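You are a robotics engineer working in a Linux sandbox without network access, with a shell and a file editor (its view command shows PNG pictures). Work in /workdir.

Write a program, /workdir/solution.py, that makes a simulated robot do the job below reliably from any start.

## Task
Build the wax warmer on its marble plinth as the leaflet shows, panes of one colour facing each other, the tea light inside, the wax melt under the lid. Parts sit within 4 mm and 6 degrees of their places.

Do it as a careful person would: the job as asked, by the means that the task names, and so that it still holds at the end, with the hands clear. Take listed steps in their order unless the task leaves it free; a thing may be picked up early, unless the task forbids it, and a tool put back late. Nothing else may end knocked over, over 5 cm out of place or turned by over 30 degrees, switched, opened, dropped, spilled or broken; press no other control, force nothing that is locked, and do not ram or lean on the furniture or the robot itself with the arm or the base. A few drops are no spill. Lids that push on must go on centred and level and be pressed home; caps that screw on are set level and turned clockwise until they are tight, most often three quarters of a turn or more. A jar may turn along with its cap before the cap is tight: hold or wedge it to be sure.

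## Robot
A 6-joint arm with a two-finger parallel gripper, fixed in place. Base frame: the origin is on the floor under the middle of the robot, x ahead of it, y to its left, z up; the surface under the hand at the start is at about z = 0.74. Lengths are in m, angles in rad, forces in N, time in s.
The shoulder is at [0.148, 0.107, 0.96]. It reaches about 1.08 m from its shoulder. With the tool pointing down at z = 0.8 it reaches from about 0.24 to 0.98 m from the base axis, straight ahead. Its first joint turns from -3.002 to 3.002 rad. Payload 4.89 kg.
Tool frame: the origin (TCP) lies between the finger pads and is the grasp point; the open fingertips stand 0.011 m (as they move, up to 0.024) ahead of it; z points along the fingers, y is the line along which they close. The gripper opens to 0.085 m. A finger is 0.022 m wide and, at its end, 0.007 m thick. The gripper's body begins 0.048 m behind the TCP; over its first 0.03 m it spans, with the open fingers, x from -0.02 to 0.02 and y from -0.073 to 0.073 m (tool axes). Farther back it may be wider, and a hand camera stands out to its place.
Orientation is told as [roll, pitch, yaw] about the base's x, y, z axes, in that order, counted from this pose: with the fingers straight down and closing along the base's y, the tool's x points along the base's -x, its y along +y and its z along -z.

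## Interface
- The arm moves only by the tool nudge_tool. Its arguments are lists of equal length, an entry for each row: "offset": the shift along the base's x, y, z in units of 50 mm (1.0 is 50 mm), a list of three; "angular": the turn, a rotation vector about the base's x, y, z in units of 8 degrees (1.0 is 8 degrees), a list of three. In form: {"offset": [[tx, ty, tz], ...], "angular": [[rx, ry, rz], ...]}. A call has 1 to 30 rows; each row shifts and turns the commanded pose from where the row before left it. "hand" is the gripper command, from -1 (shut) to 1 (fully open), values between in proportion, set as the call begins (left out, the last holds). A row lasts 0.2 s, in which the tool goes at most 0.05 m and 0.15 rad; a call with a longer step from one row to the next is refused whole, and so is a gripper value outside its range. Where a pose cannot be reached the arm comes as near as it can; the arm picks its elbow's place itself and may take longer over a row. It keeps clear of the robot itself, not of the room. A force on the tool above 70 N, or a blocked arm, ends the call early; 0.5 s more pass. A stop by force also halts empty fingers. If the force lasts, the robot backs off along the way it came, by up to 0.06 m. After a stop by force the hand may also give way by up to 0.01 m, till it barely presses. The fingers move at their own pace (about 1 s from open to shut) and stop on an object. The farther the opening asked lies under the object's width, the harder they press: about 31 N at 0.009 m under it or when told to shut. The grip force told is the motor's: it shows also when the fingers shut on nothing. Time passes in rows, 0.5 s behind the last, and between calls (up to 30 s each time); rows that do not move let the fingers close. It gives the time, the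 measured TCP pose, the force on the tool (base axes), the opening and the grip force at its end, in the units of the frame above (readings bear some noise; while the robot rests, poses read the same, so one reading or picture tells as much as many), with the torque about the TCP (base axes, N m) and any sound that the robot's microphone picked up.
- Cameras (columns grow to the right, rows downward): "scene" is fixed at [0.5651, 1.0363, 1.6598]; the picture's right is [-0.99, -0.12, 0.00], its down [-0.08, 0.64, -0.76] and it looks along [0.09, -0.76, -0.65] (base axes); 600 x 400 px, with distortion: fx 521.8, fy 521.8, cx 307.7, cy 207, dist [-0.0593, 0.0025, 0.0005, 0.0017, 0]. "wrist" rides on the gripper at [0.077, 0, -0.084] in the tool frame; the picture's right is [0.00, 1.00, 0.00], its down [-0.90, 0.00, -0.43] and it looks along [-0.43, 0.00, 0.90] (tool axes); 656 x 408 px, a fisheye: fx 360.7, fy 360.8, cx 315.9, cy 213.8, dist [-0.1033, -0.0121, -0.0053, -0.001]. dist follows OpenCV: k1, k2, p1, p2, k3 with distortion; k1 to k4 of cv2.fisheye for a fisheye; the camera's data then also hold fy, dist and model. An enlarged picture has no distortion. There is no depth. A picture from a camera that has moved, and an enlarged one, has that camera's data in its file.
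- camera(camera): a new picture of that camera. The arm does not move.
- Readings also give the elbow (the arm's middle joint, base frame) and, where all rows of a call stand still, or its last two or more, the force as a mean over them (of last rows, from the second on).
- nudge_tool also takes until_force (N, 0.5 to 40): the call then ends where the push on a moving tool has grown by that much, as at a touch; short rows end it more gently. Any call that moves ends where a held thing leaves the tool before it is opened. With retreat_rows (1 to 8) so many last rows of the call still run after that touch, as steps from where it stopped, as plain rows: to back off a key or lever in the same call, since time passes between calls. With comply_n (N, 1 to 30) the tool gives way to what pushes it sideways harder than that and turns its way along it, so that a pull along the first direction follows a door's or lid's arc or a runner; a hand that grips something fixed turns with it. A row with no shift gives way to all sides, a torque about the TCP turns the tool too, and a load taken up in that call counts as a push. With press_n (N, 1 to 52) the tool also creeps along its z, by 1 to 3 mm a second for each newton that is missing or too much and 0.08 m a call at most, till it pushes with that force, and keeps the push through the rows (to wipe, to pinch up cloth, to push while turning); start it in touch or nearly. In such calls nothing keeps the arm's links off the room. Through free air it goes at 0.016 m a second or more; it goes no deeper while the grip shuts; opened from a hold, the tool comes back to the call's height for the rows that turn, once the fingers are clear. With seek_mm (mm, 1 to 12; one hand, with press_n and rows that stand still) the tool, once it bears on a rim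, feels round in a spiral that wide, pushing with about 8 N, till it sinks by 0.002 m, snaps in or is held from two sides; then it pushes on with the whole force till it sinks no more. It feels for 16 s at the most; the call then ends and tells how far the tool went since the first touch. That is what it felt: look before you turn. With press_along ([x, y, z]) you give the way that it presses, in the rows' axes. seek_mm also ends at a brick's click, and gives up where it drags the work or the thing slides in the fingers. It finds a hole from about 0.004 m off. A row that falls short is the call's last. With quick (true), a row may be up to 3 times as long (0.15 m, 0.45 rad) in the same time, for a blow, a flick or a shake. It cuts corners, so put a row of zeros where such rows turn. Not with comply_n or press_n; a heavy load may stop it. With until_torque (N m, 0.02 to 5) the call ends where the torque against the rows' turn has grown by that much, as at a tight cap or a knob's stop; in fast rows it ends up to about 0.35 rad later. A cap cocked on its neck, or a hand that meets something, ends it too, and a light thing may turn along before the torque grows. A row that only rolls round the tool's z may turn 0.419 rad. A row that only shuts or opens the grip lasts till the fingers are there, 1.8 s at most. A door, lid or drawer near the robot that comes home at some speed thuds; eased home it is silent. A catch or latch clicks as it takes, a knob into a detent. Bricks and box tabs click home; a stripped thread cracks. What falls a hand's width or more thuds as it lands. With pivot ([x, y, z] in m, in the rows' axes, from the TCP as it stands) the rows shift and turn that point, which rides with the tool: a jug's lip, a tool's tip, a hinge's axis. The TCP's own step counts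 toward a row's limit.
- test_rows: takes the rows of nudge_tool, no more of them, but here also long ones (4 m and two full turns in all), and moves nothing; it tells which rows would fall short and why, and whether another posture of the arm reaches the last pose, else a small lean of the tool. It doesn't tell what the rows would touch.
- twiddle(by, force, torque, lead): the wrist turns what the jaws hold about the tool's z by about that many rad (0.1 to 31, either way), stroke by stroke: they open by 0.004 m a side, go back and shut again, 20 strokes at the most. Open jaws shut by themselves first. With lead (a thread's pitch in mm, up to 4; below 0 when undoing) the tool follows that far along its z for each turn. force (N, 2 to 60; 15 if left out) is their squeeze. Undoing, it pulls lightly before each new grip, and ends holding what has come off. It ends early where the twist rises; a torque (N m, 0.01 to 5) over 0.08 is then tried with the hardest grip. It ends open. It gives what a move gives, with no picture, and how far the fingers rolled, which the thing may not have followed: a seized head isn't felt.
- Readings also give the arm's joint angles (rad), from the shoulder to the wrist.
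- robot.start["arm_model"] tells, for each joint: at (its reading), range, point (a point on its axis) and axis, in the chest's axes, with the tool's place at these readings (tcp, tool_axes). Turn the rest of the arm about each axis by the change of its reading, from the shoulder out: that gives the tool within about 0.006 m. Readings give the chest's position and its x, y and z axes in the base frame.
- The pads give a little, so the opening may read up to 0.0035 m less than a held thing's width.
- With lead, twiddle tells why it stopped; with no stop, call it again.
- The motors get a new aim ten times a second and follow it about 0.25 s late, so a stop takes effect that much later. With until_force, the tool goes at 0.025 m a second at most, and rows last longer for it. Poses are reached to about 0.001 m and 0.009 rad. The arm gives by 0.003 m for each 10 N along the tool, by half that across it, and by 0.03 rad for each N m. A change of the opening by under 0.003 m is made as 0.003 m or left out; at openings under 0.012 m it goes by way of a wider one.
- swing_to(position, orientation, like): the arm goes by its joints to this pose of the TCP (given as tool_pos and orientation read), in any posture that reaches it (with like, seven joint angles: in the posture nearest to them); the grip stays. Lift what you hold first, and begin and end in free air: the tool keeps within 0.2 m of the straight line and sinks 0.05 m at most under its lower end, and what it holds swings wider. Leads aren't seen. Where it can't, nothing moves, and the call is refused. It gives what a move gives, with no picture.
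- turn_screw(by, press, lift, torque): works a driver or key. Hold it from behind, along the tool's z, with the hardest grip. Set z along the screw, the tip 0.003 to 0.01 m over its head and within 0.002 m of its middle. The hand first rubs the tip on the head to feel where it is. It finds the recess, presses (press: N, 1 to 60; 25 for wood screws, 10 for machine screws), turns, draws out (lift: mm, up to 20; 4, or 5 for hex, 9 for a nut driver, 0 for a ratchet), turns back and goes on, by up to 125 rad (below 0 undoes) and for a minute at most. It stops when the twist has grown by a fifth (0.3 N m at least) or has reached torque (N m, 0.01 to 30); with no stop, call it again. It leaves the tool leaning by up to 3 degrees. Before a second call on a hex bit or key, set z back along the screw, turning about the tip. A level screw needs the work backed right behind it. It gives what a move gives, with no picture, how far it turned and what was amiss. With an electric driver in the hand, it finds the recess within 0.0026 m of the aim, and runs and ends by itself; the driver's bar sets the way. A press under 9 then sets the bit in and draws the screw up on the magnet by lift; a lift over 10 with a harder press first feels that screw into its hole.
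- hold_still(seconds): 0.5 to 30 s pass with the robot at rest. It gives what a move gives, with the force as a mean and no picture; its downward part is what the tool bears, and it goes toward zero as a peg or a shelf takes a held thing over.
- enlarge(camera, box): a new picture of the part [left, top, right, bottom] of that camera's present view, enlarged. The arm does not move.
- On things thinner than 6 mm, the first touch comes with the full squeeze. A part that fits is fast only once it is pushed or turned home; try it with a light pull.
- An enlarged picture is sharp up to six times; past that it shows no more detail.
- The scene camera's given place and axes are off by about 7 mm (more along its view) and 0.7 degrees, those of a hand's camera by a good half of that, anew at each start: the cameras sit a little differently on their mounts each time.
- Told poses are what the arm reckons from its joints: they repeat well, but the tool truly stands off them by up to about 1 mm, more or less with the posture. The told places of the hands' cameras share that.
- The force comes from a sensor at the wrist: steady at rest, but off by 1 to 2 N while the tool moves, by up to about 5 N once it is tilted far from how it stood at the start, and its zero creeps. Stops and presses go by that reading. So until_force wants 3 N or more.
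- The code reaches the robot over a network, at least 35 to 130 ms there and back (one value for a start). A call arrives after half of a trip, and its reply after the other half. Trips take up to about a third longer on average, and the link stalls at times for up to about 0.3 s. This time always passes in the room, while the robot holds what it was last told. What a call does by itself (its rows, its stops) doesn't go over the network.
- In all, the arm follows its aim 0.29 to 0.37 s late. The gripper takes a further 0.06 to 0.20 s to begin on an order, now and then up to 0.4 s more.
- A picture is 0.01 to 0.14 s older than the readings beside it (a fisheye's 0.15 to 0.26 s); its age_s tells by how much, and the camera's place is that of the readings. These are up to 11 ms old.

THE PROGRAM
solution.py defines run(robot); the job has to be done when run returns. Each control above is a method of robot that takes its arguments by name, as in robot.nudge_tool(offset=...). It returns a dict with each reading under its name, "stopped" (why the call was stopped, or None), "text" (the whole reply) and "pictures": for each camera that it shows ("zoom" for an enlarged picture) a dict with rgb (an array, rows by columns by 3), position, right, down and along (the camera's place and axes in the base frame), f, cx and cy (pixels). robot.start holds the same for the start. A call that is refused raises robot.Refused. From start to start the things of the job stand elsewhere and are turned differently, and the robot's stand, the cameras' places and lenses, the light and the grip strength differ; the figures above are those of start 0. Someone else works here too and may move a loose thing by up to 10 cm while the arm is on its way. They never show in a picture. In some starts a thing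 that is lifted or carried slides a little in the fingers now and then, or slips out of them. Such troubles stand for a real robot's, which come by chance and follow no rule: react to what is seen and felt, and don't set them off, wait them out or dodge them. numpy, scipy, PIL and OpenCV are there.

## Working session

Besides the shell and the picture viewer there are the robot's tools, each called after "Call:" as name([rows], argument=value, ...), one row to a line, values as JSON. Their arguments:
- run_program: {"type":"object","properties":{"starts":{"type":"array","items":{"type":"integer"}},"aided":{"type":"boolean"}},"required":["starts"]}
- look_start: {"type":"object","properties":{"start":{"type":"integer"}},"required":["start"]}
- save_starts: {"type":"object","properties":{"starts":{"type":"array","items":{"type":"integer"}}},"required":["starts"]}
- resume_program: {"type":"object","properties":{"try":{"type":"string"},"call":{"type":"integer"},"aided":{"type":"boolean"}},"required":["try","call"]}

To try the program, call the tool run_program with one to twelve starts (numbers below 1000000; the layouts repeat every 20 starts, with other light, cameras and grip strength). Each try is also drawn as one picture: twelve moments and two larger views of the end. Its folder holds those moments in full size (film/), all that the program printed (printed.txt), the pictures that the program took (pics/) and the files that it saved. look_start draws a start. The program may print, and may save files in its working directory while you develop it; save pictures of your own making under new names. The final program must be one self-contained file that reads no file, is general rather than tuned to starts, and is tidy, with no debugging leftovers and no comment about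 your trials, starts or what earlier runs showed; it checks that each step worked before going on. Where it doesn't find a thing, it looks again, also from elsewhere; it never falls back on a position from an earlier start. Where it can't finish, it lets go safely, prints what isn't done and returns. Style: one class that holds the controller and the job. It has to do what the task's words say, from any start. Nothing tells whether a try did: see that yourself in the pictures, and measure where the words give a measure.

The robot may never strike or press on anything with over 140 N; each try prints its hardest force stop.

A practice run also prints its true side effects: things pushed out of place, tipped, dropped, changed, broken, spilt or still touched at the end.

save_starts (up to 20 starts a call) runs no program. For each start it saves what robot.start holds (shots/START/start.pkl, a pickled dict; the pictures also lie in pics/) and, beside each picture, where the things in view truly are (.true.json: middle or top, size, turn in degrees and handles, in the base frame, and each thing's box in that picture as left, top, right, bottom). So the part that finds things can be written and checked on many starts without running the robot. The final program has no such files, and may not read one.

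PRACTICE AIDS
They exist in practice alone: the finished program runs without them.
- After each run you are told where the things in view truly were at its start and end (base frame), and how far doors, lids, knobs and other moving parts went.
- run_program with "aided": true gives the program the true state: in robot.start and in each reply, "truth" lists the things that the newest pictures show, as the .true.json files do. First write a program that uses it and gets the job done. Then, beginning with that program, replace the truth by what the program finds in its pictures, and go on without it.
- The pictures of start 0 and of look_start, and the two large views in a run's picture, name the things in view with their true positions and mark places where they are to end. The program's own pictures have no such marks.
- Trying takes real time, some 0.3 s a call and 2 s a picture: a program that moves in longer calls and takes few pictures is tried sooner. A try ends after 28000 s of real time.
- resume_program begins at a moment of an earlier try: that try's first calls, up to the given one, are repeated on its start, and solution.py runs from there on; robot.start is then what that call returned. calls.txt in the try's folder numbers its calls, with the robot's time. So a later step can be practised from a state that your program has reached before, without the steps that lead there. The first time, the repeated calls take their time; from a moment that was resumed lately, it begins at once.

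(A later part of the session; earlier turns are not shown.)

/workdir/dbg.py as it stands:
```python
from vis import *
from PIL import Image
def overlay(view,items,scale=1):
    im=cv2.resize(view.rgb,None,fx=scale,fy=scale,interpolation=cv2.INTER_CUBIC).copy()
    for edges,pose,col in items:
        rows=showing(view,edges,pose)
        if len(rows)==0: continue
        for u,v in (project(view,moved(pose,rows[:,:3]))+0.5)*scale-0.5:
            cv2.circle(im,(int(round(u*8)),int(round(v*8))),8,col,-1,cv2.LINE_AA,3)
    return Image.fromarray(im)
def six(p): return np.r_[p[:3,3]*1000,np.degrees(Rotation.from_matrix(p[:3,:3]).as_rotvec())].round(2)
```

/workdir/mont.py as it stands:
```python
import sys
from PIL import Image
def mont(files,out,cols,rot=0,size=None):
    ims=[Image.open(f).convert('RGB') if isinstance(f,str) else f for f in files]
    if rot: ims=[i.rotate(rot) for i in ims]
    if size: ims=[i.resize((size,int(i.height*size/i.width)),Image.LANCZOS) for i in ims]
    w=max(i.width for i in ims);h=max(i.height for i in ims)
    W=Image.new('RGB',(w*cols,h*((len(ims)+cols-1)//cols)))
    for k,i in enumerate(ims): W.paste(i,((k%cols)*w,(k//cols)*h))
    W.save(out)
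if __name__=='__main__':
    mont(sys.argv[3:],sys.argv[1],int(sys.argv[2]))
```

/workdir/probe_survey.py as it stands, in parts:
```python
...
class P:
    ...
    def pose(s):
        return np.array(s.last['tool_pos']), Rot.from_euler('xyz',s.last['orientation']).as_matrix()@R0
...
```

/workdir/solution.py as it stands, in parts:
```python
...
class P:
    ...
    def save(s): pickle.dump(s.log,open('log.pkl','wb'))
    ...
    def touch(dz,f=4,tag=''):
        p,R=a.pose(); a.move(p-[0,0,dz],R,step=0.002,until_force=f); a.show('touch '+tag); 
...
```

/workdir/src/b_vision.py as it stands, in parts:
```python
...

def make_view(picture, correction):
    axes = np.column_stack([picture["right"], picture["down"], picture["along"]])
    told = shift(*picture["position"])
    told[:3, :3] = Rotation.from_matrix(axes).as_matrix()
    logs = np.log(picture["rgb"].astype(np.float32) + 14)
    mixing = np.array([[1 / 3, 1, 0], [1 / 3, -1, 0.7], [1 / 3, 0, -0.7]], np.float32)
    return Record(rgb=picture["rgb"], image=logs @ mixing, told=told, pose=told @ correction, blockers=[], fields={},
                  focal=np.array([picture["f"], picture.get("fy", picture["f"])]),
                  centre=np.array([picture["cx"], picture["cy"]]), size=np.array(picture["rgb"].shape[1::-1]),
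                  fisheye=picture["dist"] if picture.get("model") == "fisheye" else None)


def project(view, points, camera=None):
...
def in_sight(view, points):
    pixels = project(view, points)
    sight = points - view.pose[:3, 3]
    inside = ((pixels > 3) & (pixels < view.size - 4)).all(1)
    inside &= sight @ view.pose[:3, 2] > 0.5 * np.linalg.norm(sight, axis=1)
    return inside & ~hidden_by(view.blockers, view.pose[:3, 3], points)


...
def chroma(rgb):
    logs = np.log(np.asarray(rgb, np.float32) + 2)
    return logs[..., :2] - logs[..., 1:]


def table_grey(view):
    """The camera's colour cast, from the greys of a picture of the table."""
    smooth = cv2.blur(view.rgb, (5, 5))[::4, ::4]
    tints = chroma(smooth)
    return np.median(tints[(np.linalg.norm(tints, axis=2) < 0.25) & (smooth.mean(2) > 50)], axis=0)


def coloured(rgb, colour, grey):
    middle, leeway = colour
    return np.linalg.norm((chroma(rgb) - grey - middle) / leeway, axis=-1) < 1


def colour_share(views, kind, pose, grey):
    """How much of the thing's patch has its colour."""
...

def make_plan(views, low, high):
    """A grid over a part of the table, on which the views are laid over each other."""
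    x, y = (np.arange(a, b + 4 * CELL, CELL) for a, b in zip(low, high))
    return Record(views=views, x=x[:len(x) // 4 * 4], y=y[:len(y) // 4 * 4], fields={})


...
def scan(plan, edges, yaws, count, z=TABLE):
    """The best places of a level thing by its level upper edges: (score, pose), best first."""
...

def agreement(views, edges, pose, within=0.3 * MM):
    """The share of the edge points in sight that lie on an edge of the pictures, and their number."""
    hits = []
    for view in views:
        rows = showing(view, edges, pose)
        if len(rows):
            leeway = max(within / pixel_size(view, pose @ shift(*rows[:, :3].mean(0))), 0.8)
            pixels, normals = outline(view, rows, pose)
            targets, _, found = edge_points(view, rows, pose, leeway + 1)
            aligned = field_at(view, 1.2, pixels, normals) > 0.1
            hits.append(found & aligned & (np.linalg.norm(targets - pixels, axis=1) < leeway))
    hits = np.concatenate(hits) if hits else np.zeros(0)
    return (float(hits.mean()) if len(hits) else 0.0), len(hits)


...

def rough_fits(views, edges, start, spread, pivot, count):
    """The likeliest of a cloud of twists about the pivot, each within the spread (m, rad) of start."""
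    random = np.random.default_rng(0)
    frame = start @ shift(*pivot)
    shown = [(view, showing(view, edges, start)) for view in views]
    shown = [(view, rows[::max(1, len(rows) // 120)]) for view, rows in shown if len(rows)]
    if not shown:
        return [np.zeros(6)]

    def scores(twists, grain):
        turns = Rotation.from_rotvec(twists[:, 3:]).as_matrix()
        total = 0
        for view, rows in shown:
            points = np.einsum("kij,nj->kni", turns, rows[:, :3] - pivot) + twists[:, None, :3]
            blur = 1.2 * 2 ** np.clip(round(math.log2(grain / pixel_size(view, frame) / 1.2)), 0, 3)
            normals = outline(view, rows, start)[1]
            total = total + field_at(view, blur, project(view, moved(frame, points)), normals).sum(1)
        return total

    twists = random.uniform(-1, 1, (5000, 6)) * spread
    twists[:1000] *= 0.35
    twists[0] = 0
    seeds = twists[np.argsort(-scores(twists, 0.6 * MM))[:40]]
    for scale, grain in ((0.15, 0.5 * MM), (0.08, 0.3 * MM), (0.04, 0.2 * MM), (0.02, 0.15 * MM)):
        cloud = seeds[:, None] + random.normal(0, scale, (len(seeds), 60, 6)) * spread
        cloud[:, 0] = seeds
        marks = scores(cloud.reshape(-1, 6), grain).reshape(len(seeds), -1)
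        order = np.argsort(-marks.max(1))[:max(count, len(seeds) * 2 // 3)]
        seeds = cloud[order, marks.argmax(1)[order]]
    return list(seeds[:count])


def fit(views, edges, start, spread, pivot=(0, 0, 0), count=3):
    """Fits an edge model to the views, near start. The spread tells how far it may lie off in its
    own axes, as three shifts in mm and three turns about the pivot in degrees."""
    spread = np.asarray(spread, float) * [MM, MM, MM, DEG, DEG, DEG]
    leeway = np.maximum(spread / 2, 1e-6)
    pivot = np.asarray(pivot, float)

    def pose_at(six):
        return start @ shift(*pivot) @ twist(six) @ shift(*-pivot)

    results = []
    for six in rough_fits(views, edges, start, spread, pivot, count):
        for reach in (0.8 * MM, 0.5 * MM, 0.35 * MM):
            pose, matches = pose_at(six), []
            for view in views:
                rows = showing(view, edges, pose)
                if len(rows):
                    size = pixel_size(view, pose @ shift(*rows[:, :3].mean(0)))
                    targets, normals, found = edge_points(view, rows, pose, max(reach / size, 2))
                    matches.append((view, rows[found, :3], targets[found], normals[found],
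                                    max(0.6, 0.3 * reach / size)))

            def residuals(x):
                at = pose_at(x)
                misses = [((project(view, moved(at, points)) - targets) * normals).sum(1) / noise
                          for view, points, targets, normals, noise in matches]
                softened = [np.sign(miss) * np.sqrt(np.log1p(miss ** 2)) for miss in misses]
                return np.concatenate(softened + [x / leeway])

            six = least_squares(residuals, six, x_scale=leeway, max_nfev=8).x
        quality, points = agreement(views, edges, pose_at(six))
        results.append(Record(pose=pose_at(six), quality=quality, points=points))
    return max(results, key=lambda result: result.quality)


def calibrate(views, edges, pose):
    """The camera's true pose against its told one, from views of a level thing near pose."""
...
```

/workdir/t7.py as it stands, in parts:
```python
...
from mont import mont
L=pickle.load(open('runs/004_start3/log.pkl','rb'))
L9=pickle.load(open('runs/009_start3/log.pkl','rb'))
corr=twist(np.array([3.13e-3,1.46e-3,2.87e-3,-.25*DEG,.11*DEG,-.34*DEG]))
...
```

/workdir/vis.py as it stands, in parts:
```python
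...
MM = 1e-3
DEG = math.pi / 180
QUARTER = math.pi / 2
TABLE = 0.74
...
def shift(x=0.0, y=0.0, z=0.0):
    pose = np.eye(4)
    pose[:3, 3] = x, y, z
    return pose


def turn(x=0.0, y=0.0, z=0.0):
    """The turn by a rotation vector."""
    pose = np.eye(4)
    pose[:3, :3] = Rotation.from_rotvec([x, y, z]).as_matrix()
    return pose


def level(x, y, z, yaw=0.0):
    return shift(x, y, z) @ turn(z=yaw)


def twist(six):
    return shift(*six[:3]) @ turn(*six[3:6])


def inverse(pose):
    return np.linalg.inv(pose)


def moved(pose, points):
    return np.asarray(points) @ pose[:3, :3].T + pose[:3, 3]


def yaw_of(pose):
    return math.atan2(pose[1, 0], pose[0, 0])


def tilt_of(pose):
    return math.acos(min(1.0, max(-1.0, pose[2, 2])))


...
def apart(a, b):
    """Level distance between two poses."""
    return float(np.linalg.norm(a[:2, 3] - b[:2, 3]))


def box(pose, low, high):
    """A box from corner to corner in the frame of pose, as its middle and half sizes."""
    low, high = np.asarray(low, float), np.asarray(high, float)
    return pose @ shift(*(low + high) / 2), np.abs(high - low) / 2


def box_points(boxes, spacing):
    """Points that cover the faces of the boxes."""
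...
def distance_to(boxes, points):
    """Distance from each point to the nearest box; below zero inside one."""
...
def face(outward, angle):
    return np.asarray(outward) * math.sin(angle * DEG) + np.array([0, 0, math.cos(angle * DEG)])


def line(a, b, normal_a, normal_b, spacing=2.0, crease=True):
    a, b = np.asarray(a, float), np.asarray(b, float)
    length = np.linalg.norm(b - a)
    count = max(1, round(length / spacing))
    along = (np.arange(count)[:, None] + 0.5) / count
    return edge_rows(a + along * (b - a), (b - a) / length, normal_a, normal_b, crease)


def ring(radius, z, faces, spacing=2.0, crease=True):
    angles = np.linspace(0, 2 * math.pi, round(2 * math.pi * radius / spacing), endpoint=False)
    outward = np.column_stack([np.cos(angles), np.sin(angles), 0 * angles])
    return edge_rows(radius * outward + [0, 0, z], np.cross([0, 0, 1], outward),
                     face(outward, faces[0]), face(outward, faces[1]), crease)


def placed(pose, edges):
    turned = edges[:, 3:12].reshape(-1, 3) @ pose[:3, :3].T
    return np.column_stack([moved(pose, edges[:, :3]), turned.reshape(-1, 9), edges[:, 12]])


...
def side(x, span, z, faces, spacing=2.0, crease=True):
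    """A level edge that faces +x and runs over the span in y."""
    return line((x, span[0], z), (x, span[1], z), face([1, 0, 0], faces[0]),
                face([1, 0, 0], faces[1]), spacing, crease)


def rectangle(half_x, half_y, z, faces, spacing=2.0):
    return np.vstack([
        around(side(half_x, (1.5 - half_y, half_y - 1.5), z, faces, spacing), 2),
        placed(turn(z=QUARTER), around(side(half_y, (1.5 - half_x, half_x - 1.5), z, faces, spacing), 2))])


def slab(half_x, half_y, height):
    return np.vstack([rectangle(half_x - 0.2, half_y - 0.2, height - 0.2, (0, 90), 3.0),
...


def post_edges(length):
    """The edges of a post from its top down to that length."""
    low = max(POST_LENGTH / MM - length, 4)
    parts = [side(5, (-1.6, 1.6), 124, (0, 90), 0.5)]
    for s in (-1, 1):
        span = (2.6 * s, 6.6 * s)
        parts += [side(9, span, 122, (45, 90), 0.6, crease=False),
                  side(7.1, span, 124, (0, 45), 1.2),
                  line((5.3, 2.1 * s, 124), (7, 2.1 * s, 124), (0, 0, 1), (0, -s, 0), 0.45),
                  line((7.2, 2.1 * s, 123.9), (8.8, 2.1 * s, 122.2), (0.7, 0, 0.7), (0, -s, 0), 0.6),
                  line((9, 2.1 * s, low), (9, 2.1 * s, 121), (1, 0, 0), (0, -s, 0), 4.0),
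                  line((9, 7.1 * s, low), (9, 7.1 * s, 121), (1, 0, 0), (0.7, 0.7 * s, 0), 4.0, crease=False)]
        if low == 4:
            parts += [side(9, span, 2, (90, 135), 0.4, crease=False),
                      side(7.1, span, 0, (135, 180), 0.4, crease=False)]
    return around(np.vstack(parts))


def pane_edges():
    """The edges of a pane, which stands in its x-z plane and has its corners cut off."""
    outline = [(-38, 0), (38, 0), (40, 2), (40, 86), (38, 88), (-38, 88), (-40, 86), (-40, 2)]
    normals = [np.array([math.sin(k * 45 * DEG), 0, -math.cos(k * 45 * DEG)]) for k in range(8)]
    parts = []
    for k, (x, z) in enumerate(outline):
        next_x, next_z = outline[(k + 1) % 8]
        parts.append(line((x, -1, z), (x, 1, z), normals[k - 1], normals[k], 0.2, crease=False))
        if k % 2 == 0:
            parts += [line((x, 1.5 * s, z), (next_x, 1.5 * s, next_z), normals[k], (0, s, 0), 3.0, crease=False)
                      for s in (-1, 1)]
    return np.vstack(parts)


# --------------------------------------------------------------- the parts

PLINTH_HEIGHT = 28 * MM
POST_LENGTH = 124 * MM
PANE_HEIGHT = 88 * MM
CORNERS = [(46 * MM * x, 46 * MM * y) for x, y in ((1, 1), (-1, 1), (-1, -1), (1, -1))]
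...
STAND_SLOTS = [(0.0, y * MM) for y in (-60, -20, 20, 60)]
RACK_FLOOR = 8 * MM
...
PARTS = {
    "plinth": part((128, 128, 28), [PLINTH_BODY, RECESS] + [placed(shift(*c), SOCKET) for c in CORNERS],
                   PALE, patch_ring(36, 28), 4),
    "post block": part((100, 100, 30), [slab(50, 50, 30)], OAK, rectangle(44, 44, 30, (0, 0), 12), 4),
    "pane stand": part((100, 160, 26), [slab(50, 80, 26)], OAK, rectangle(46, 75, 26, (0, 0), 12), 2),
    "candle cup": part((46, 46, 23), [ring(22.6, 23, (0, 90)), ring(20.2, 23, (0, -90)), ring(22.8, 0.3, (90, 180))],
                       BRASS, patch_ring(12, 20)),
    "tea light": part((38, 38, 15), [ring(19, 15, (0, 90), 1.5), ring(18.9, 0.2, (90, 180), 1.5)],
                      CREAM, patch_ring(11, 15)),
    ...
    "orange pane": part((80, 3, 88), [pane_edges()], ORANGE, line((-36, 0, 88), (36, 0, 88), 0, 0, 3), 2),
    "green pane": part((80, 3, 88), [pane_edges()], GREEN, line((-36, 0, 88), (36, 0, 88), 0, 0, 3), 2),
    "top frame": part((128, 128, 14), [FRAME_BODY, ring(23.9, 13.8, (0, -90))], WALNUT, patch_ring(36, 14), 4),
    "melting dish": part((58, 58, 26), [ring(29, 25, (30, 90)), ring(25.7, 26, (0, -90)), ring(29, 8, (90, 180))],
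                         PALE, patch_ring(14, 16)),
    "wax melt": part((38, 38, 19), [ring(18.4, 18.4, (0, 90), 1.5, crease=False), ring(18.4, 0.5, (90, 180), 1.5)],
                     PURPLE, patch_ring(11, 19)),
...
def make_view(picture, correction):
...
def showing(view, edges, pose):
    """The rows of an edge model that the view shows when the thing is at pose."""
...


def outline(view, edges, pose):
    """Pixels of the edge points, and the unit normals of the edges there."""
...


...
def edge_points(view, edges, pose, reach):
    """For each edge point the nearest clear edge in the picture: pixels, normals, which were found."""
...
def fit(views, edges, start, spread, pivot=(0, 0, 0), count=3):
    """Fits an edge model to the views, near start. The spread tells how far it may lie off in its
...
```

View /workdir/pics/m1.png

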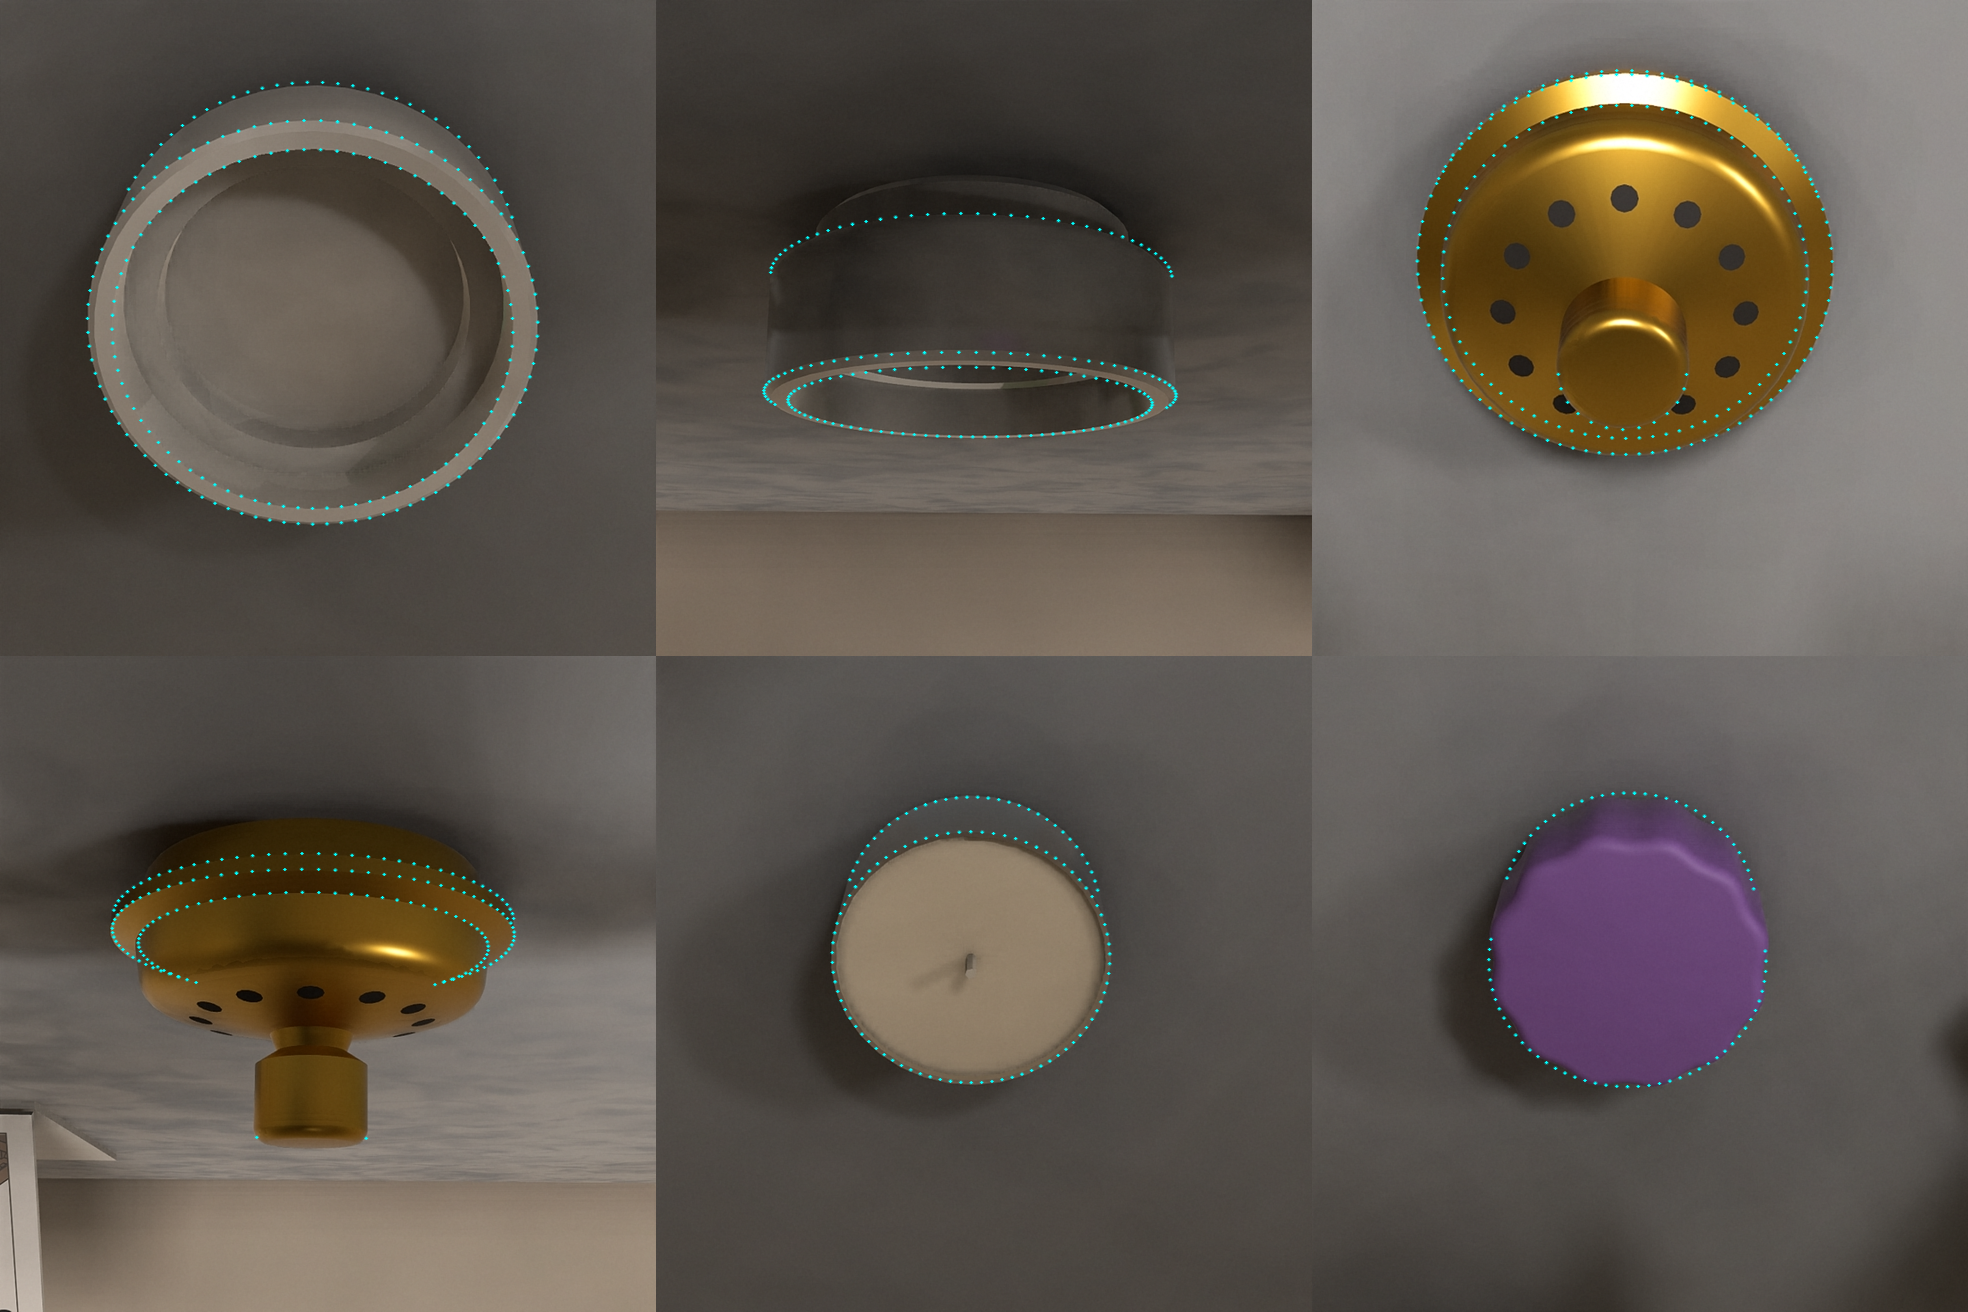

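View /workdir/pics/m2.png

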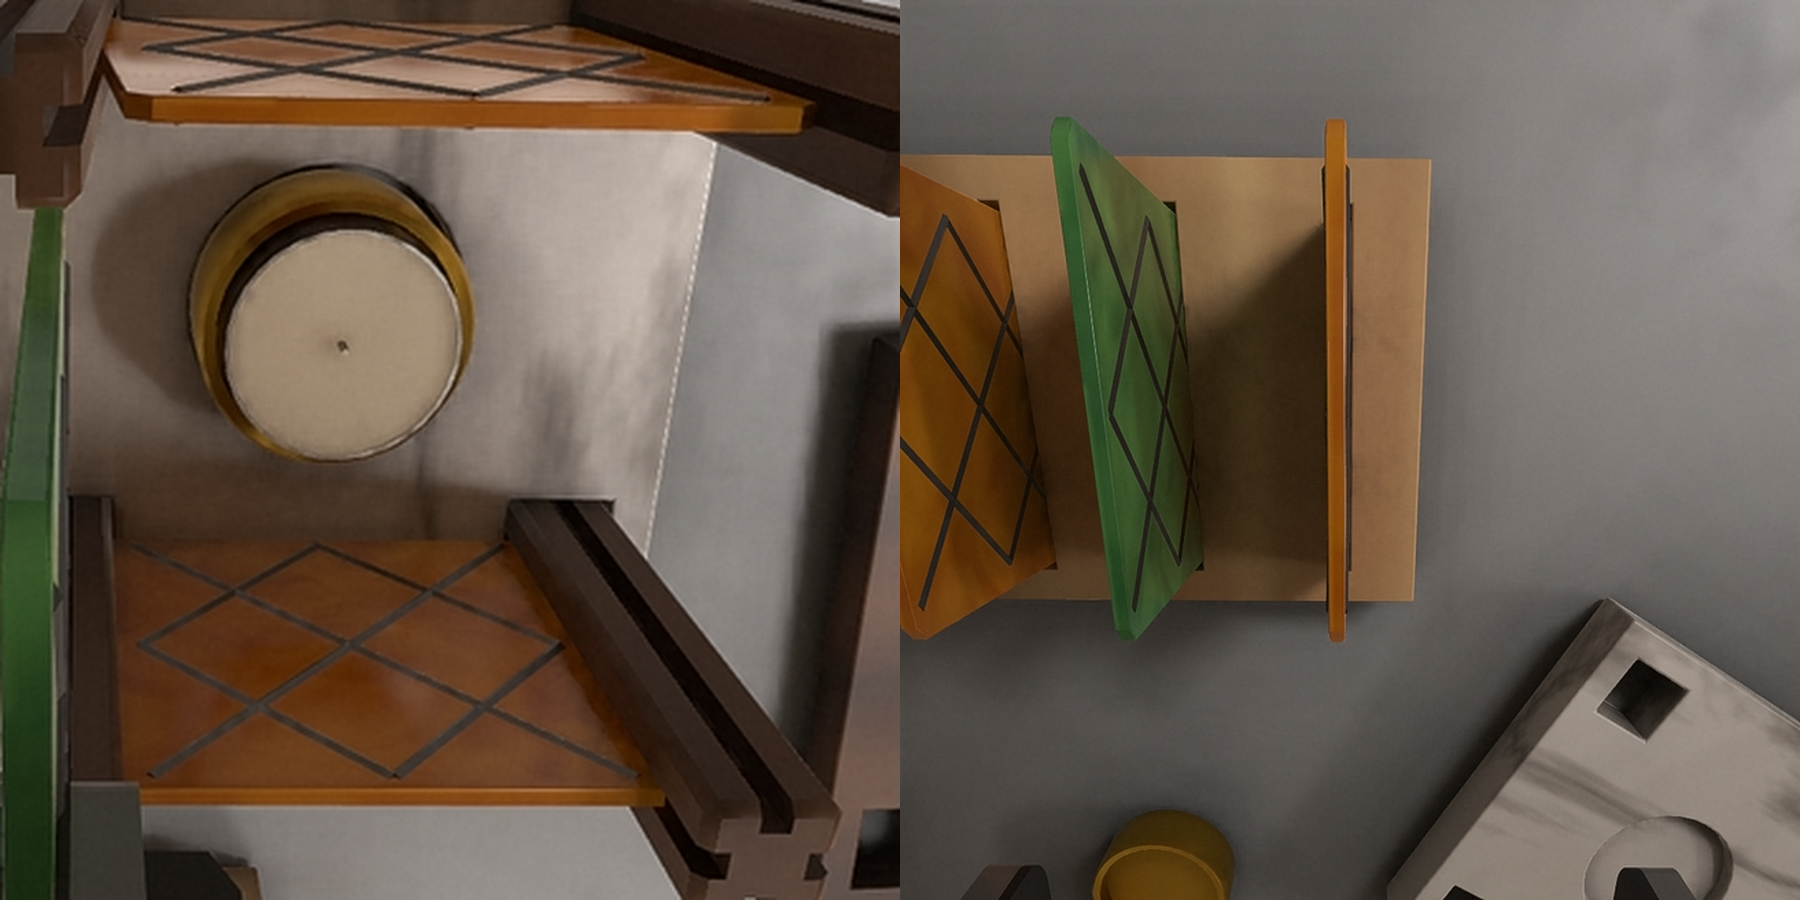

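```bash
cd /workdir; cat > t8.py <<'E'
from dbg import *
import pickle,time
from mont import mont
L=pickle.load(open('runs/004_start3/log.pkl','rb'))
L9=pickle.load(open('runs/009_start3/log.pkl','rb'))
corr=twist(np.array([3.13e-3,1.46e-3,2.87e-3,-.25*DEG,.11*DEG,-.34*DEG]))
def radial(V,pose,r0,z,faces,crease=True):
    out=[]
    for v in V:
        rows=showing(v,ring(r0,z,faces,1,crease),pose)
        if not len(rows): out.append(None); continue
        t,n,f=edge_points(v,rows,pose,6); p,_=outline(v,rows,pose)
        r2=rows.copy(); r2[:,:2]*=(r0+1)/r0; p2,_=outline(v,r2,pose)
        d=((t-p)*n).sum(1)/((p2-p)*n).sum(1)
        out.append(np.round(r0+np.percentile(d[f],[25,50,75]),2))
    return out
for idx,kind,xy,rs in (((20,21),'melting dish',(.646,-.501),[(29,25,(30,90)),(25.7,26,(0,-90)),(28.5,8,(90,180))]),((25,26),'lid',(.557,.308),[(29,8.5,(20,90)),(29,6.5,(90,180)),(25.3,10,(20,90)),(7.7,37,(30,90))]),((23,),'tea light',(.718,-.351),[(19,15,(0,90)),(18,15,(0,-90)),(18.9,.2,(90,180))]),((22,),'wax melt',(.537,-.464),[(18.4,18.4,(0,90),False),(18.4,.5,(90,180))]),((24,),'candle cup',(.677,-.235),[(22.6,23,(0,90)),(20.2,23,(0,-90)),(22.8,.3,(90,180))])):
    V=[make_view(L[i],corr) for i in idx]
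    r=fit(V,PARTS[kind].edges,level(*xy,TABLE),(4,4,0,0,0,0))
    for a in rs: print(kind,a,radial(V,r.pose,*a))
v=make_view(L[19],corr)
import vis
st=fit([v],PARTS['pane stand'].edges,level(0.53,-0.29,TABLE,30*DEG),(25,25,0,0,0,3)); print(six(st.pose),st.quality)
ims=[]
for k,h in enumerate(STAND_SLOTS[2:]):
    r=fit([v],PARTS['green pane'].edges,st.pose@shift(*h,RACK_FLOOR),(2,1,0,2,0,1)); print(six(inverse(st.pose)@r.pose),r.quality)
    ims.append((PARTS['green pane'].edges,r.pose,(0,255,255)))
o=overlay(v,ims+[(PARTS['pane stand'].edges,st.pose,(255,0,255))],4)
mont([o.crop((380,280,1380,680)),o.crop((380,1560,1380,1960))],'pics/m1.png',1)
E
python t8.py
```

```text
melting dish (29, 25, (30, 90)) [array([28.96, 28.98, 29.  ]), array([29.07, 29.58, 29.95])]
melting dish (25.7, 26, (0, -90)) [array([25.71, 25.72, 25.74]), array([24.74, 25.41, 26.36])]
melting dish (28.5, 8, (90, 180)) [array([28.58, 28.67, 28.78]), array([28.3 , 28.53, 28.66])]
lid (29, 8.5, (20, 90)) [array([28.99, 29.04, 29.08]), array([28.66, 28.89, 29.21])]
lid (29, 6.5, (90, 180)) [array([28.61, 28.7 , 28.85]), array([28.74, 28.78, 28.9 ])]
lid (25.3, 10, (20, 90)) [array([25.52, 25.57, 25.64]), array([25.05, 25.18, 25.42])]
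lid (7.7, 37, (30, 90)) [array([7.53, 7.61, 7.75]), array([3.33, 7.04, 7.84])]
tea light (19, 15, (0, 90)) [array([18.99, 19.14, 19.26])]
tea light (18, 15, (0, -90)) [array([17.74, 18.1 , 18.42])]
tea light (18.9, 0.2, (90, 180)) [array([19.03, 19.04, 19.08])]
wax melt (18.4, 18.4, (0, 90), False) [array([18.01, 18.28, 18.55])]
wax melt (18.4, 0.5, (90, 180)) [array([18.03, 18.27, 18.44])]
candle cup (22.6, 23, (0, 90)) [array([22.23, 22.28, 22.48])]
candle cup (20.2, 23, (0, -90)) [array([20.  , 20.08, 20.19])]
candle cup (22.8, 0.3, (90, 180)) [array([22.53, 22.59, 22.65])]
[ 540.8  -308.81  740.      0.     -0.     29.88] 0.7931034482758621
[ 0.23 19.24  8.   -0.41  0.   -0.18] 0.6825396825396826
[ 0.27 59.1   8.   -0.44  0.   -0.15] 0.7857142857142857
```

View /workdir/pics/m1.png

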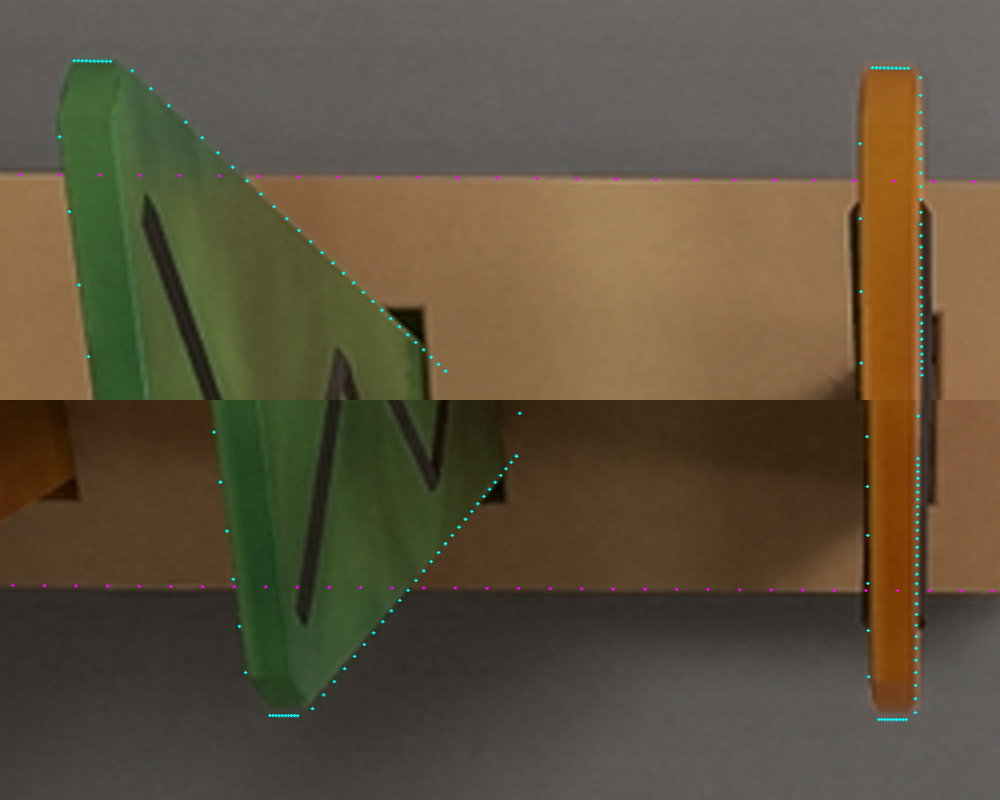

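```bash
cd /workdir; python - <<'E'
s=open('src/a_head.py').read()
s=s.replace("[(-38, 0), (38, 0), (40, 2), (40, 86), (38, 88), (-38, 88), (-40, 86), (-40, 2)]","[(-37, 0), (37, 0), (40, 3), (40, 85), (37, 88), (-37, 88), (-40, 85), (-40, 3)]")
a=s.index("# --------------------------------------------------------------- the parts")
s=s[:a]+'''def leaflet_edges():
    """The outline of the leaning sheet, from the middle of its foot; it faces -x."""
    corners = [(0, -210, 0.5), (0, 210, 0.5), (134, 210, 265), (134, -210, 265)]
    normal = face([-1, 0, 0], LEAFLET_SLOPE / DEG)
    return np.vstack([line(corners[k - 1], corners[k], normal, -normal, 8.0) for k in range(4)])


# --------------------------------------------------------------- the parts

POST_LENGTH = 124 * MM
LEAFLET_SLOPE = 63.2 * DEG
QUADRANTS = ((1, 1), (1, -1), (-1, 1), (-1, -1))
CORNERS = [(46 * MM * x, 46 * MM * y) for x, y in QUADRANTS]
BLOCK_HOLES = [shift(24 * MM * x, 24 * MM * y, 8 * MM) for x, y in QUADRANTS]
STAND_SLOTS = [shift(0, y * MM, 8 * MM) for y in (-60, -20, 20, 60)]

# Colours are log(R / G) and log(G / B) against the grey of the table: a middle and its leeway.
COLOURS = {
    "pale": ((0.03, 0.04), (0.1, 0.12)), "cream": ((0.06, 0.12), (0.08, 0.1)),
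    "purple": ((0.33, -0.48), (0.22, 0.3)), "brass": ((0.33, 1.3), (0.22, 0.75)),
    "walnut": ((0.32, 0.25), (0.17, 0.17)), "oak": ((0.24, 0.35), (0.15, 0.17)),
    "orange": ((0.46, 1.0), (0.22, 0.55)), "green": ((-0.27, 0.55), (0.27, 0.35)),
}


def kind_of_thing(size, sides, edges, colours, patch, coarse=None, boxes=None, grip=None):
    """Size in mm; how many of its sides look alike (0: round); its edges, and coarse ones to seek
    it by; its colours and the patch that shows them; the boxes it fills; and how it is gripped:
    the width between the pads, the fingertips' height over its foot, their offset along y."""
    size = np.array(size) * MM
    width, height, offset = np.array(grip or (0, 0, 0)) * MM
    return Record(size=size, sides=sides, edges=np.vstack(edges), colours=colours.split(), patch=patch[:, :3],
                  coarse=np.vstack(edges) if coarse is None else coarse,
                  boxes=boxes or [box(np.eye(4), size * [-0.5, -0.5, 0], size * [0.5, 0.5, 1])],
                  width=width, tip_height=height, offset=offset)


def spots(radius, z):
    return ring(radius, z, (0, 0), radius / 3)


def holes(half, z):
    return np.vstack([placed(shift(*corner), rectangle(half, half, z, (0, -90), 1.5)) for corner in CORNERS])


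KINDS = {
    "plinth": kind_of_thing(
        (128, 128, 28), 4, [slab(64, 64, 28), holes(9.5, 27.8), ring(23.7, 27.8, (0, -90), 3.0)],
        "pale", spots(33, 28)),
    "leaflet": kind_of_thing(
        (193, 420, 265), 1, [leaflet_edges()], "pale", line((2, -200, 4), (2, 200, 4), 0, 0, 10),
        boxes=[box(turn(y=-LEAFLET_SLOPE), (0, -0.21, -0.06), (0.297, 0.21, 0)),
               box(np.eye(4), (0.06, -0.21, 0), (0.195, 0.21, 0.12))]),
    "post block": kind_of_thing(
        (100, 100, 30), 4, [slab(50, 50, 30)], "oak", rectangle(44, 44, 30, (0, 0), 12)),
    "pane stand": kind_of_thing(
        (100, 160, 26), 2, [slab(50, 80, 26)], "oak", rectangle(46, 75, 26, (0, 0), 12)),
    "candle cup": kind_of_thing(
        (46, 46, 23), 0, [ring(22.4, 23, (0, 90)), ring(20.1, 23, (0, -90)), ring(22.6, 0.3, (90, 180))],
        "brass", spots(12, 20), grip=(45.6, 9, 0)),
    "tea light": kind_of_thing(
        (38, 38, 15), 0, [ring(19.1, 15, (0, 90), 1.5), ring(18.1, 14.8, (0, -90), 3.0),
                          ring(19, 0.2, (90, 180), 1.5)],
        "cream", spots(11, 15), grip=(38.1, 6, 0)),
    "post": kind_of_thing(
        (18, 18, 124), 4, [post_edges()], "walnut", spots(3, 124),
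        coarse=rectangle(8.3, 8.3, 124, (0, 90), 2.0), grip=(18, 100, 0)),
    "pane": kind_of_thing(
        (80, 3, 88), 2, [pane_edges()], "orange green", line((-32, 0, 82), (32, 0, 82), 0, 0, 3),
        coarse=line((-38, 0, 88), (38, 0, 88), (0, 0, 1), (0, 1, 0), 5.0), grip=(3, 63, 0)),
    "top frame": kind_of_thing(
        (128, 128, 14), 4, [slab(64, 64, 14), holes(10.1, 13.8), ring(23.9, 13.8, (0, -90))],
        "walnut", spots(36, 14), grip=(43, 2, -42.5)),
    "melting dish": kind_of_thing(
        (58, 58, 26), 0, [ring(29, 25, (30, 90)), ring(25.7, 26, (0, -90)), ring(28.6, 8, (90, 180))],
        "pale", spots(14, 16), grip=(58, 11, 0)),
    "wax melt": kind_of_thing(
        (38, 38, 19), 0, [ring(18.3, 18.4, (0, 90), 1.5, crease=False), ring(18.3, 0.5, (90, 180), 1.5)],
        "purple", spots(11, 19), grip=(37.2, 9.5, 0)),
    "lid": kind_of_thing(
        (58, 58, 38), 0, [ring(29, 8.5, (20, 90)), ring(28.8, 6.5, (90, 180)), ring(25.4, 10, (20, 90)),
                          ring(7.6, 37, (30, 90), crease=False)],
        "brass", spots(21, 18), grip=(15.6, 26, 0)),
}


def new_thing(kind, host=None, place=np.eye(4)):
    """A thing that stands at a place in its host, or by itself; it is not found yet."""
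    return Record(name=kind, kind=KINDS[kind], host=host, found=False, fitted=False, colour=None,
                  pose=place if host is None else host.pose @ place)


def body(thing, pose=None):
    """The boxes that a thing fills."""
    return [((thing.pose if pose is None else pose) @ middle, half) for middle, half in thing.kind.boxes]


def middle_of(thing, pose=None):
    return (thing.pose if pose is None else pose) @ shift(z=thing.kind.size[2] / 2)


def spins(kind):
    """The turns about its z that leave a thing looking the same."""
    count = kind.sides or 24
    return [turn(z=2 * math.pi * k / count) for k in range(count)]


# ------------------------------------------------------------ arm and hand
# The hand's frame lies in the TCP. With the fingers straight down, z is up, y is
# the line along which they close, and the camera sits on the -x side.

SHOULDER = np.array([0.06, 0.0, 0.96])
UPPER_ARM, FOREARM = 0.425, 0.392
PAD = 11 * MM


def tip_length(opening):
    """How far the fingertips stand ahead of the TCP; they swing on links."""
    link, shut = 0.05715, -5.5 * DEG
    sine = math.sin(shut) + opening / 2 / link
    return 0.0243 - link * (math.cos(shut) - math.sqrt(1 - sine * sine))


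def finger_boxes(hand, opening):
    tip, half = -tip_length(opening), opening / 2
    return [each for s in (-1, 1) for each in (
        box(hand, (-PAD, s * half, tip), (PAD, s * (half + 0.0075), tip + 0.039)),
        box(hand, (-0.0135, s * (half + 0.007), tip + 0.017), (0.0135, s * (half + 0.018), tip + 0.05)),
        box(hand, (-0.02, s * (half + 0.002), tip + 0.04), (0.02, s * (half + 0.031), 0.05)))]


def hand_points(opening):
    """Points on the fingers, the gripper's body, the camera and the wrist."""
    origin = np.eye(4)
    bulk = [box(origin, (-0.02, -0.073, 0.048), (0.02, 0.073, 0.078)),
            box(origin, (-0.04, -0.065, 0.078), (0.04, 0.065, 0.12)),
            box(origin, (-0.104, -0.025, 0.068), (-0.04, 0.025, 0.125)),
            box(origin, (-0.045, -0.045, 0.12), (0.045, 0.045, 0.3))]
    return np.vstack([box_points(finger_boxes(origin, opening), 9 * MM), box_points(bulk, 20 * MM)])


def arm_at(hand):
    """The reach that the arm has to spare at this pose, and points under its wrist and forearm."""
    wrist = moved(hand, [0, 0, 0.242]) - SHOULDER
    heading = math.atan2(wrist[1], wrist[0]) - math.asin(0.134 / max(math.hypot(*wrist[:2]), 0.135))
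    ahead, aside = turn(z=heading)[:3, :2].T
    link = np.cross(aside, hand[:3, 2])
    joint = wrist - 0.1 * link / np.linalg.norm(link)
    out, up = joint @ ahead, joint[2]
    span = math.hypot(out, up)
    bend = math.acos(np.clip((UPPER_ARM ** 2 + span ** 2 - FOREARM ** 2) / (2 * UPPER_ARM * span), -1, 1))
    elbow = UPPER_ARM * face(ahead, (math.atan2(out, up) - bend) / DEG)
    inner = joint - 0.127 * aside
    line_of_arm = np.vstack([np.linspace(joint, inner - 0.04 * aside, 6), np.linspace(inner, elbow, 12)])
    skin = 0.05 * np.array([[0, 0, -1.1], ahead, -ahead, aside, -aside])
    spare = min(UPPER_ARM + FOREARM - span, span - 0.17, out - 0.08)
    return spare, (SHOULDER + line_of_arm[:, None] + skin).reshape(-1, 3)


def grip_pose(kind, lean):
    """The hand's pose in the frame of a part that it grips, leaning about the closing line."""
    corner = PAD * np.sign(lean)
    contact = kind.size[2] - kind.tip_height
    inset = corner * math.cos(lean) * (1 if contact > 20 * MM else 0.55)
    return shift(inset, kind.offset, kind.tip_height) @ turn(y=lean) @ shift(-corner, 0, tip_length(kind.width))


def between(start, goal, stride, swing):
    """Even steps from start to goal, the short way through yaw 0."""
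    angles = [Rotation.from_matrix(pose[:3, :3]).as_euler("xyz") for pose in (start, goal)]
    count = math.ceil(max(np.linalg.norm(goal[:3, 3] - start[:3, 3]) / stride,
                          np.abs(angles[1] - angles[0]).sum() / swing, 0.5))
    steps = np.tile(np.eye(4), (count, 1, 1))
    steps[:, :3, :3] = Rotation.from_euler("xyz", np.linspace(*angles, count + 1)[1:]).as_matrix()
    steps[:, :3, 3] = np.linspace(start[:3, 3], goal[:3, 3], count + 1)[1:]
    return list(steps)


def within_reach(hand, pull=0.0):
    """The pose drawn toward the robot by pull, and on till the arm reaches it."""
    inward = SHOULDER[:2] - hand[:2, 3]
    inward /= np.linalg.norm(inward)
    for extra in np.arange(0, 0.3, 0.005):
        drawn = shift(*(pull + extra) * inward) @ hand
        if arm_at(drawn)[0] > 4 * MM:
            return drawn
    return hand


'''
s=s.replace('''def post_edges(length):
    """The edges of a post from its top down to that length."""
    low = max(POST_LENGTH / MM - length, 4)
''','''def post_edges():
    """The edges of a post, which has chamfers and a groove on each side."""
''').replace("s, low), (9","s, 4), (9").replace('''4.0, crease=False)]
        if low == 4:
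            parts += [side(9, span, 2, (90, 135), 0.4, crease=False),
                      side(7.1, span, 0, (135, 180), 0.4, crease=False)]''','''4.0, crease=False),
                  side(9, span, 2, (90, 135), 0.4, crease=False),
                  side(7.1, span, 0, (135, 180), 0.4, crease=False)]''').replace("POST_LENGTH = 124 * MM\n","")
open('src/a_head.py','w').write(s)

s=open('src/b_vision.py').read()
a=s.index('def coloured'); b=s.index('def make_plan')
s=s[:a]+'''def colour_share(views, points, colour, grey):
    """How many of the points that are in sight have the colour."""
    middle, leeway = COLOURS[colour]
    hits = []
    for view in views:
        u, v = np.round(project(view, points[in_sight(view, points)])).astype(int).T
        hits.extend(np.linalg.norm((chroma(view.smooth_rgb[v, u]) - grey - middle) / leeway, axis=-1) < 1)
    return float(np.mean(hits)) if len(hits) > 3 else None


'''+s[b:]
s=s.replace('''    return Record(rgb=picture["rgb"], image=logs @ mixing, told=told, pose=told @ correction, blockers=[], fields={},
''','''    return Record(rgb=picture["rgb"], smooth_rgb=cv2.blur(picture["rgb"], (3, 3)), image=logs @ mixing, fields={},
                  told=told, pose=told @ correction, fingers=list(fingers), blockers=list(fingers),
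''').replace("def make_view(picture, correction):","def make_view(picture, correction, fingers=()):")
open('src/b_vision.py','w').write(s)
E
cat > src/c_job.py <<'E'
# ----------------------------------------------------------------- the job

SURVEY_PLACES = ((0.36, 0.3), (0.62, 0.3), (0.64, -0.07), (0.38, -0.07), (0.36, -0.44), (0.62, -0.44))
SURVEY_HEIGHT = 1.08
TABLE_AREA = (0.16, -0.78), (1.12, 0.62)
LEANS = np.array([0, -8, 8, -16, 16, -24, 24, -32, 32]) * DEG
STILL = [0.0, 0.0, 0.0]


class Builder:
    """Drives the arm and builds the warmer. A step that goes wrong raises RuntimeError."""

    def __init__(self, robot):
        self.robot = robot
        self.held = None
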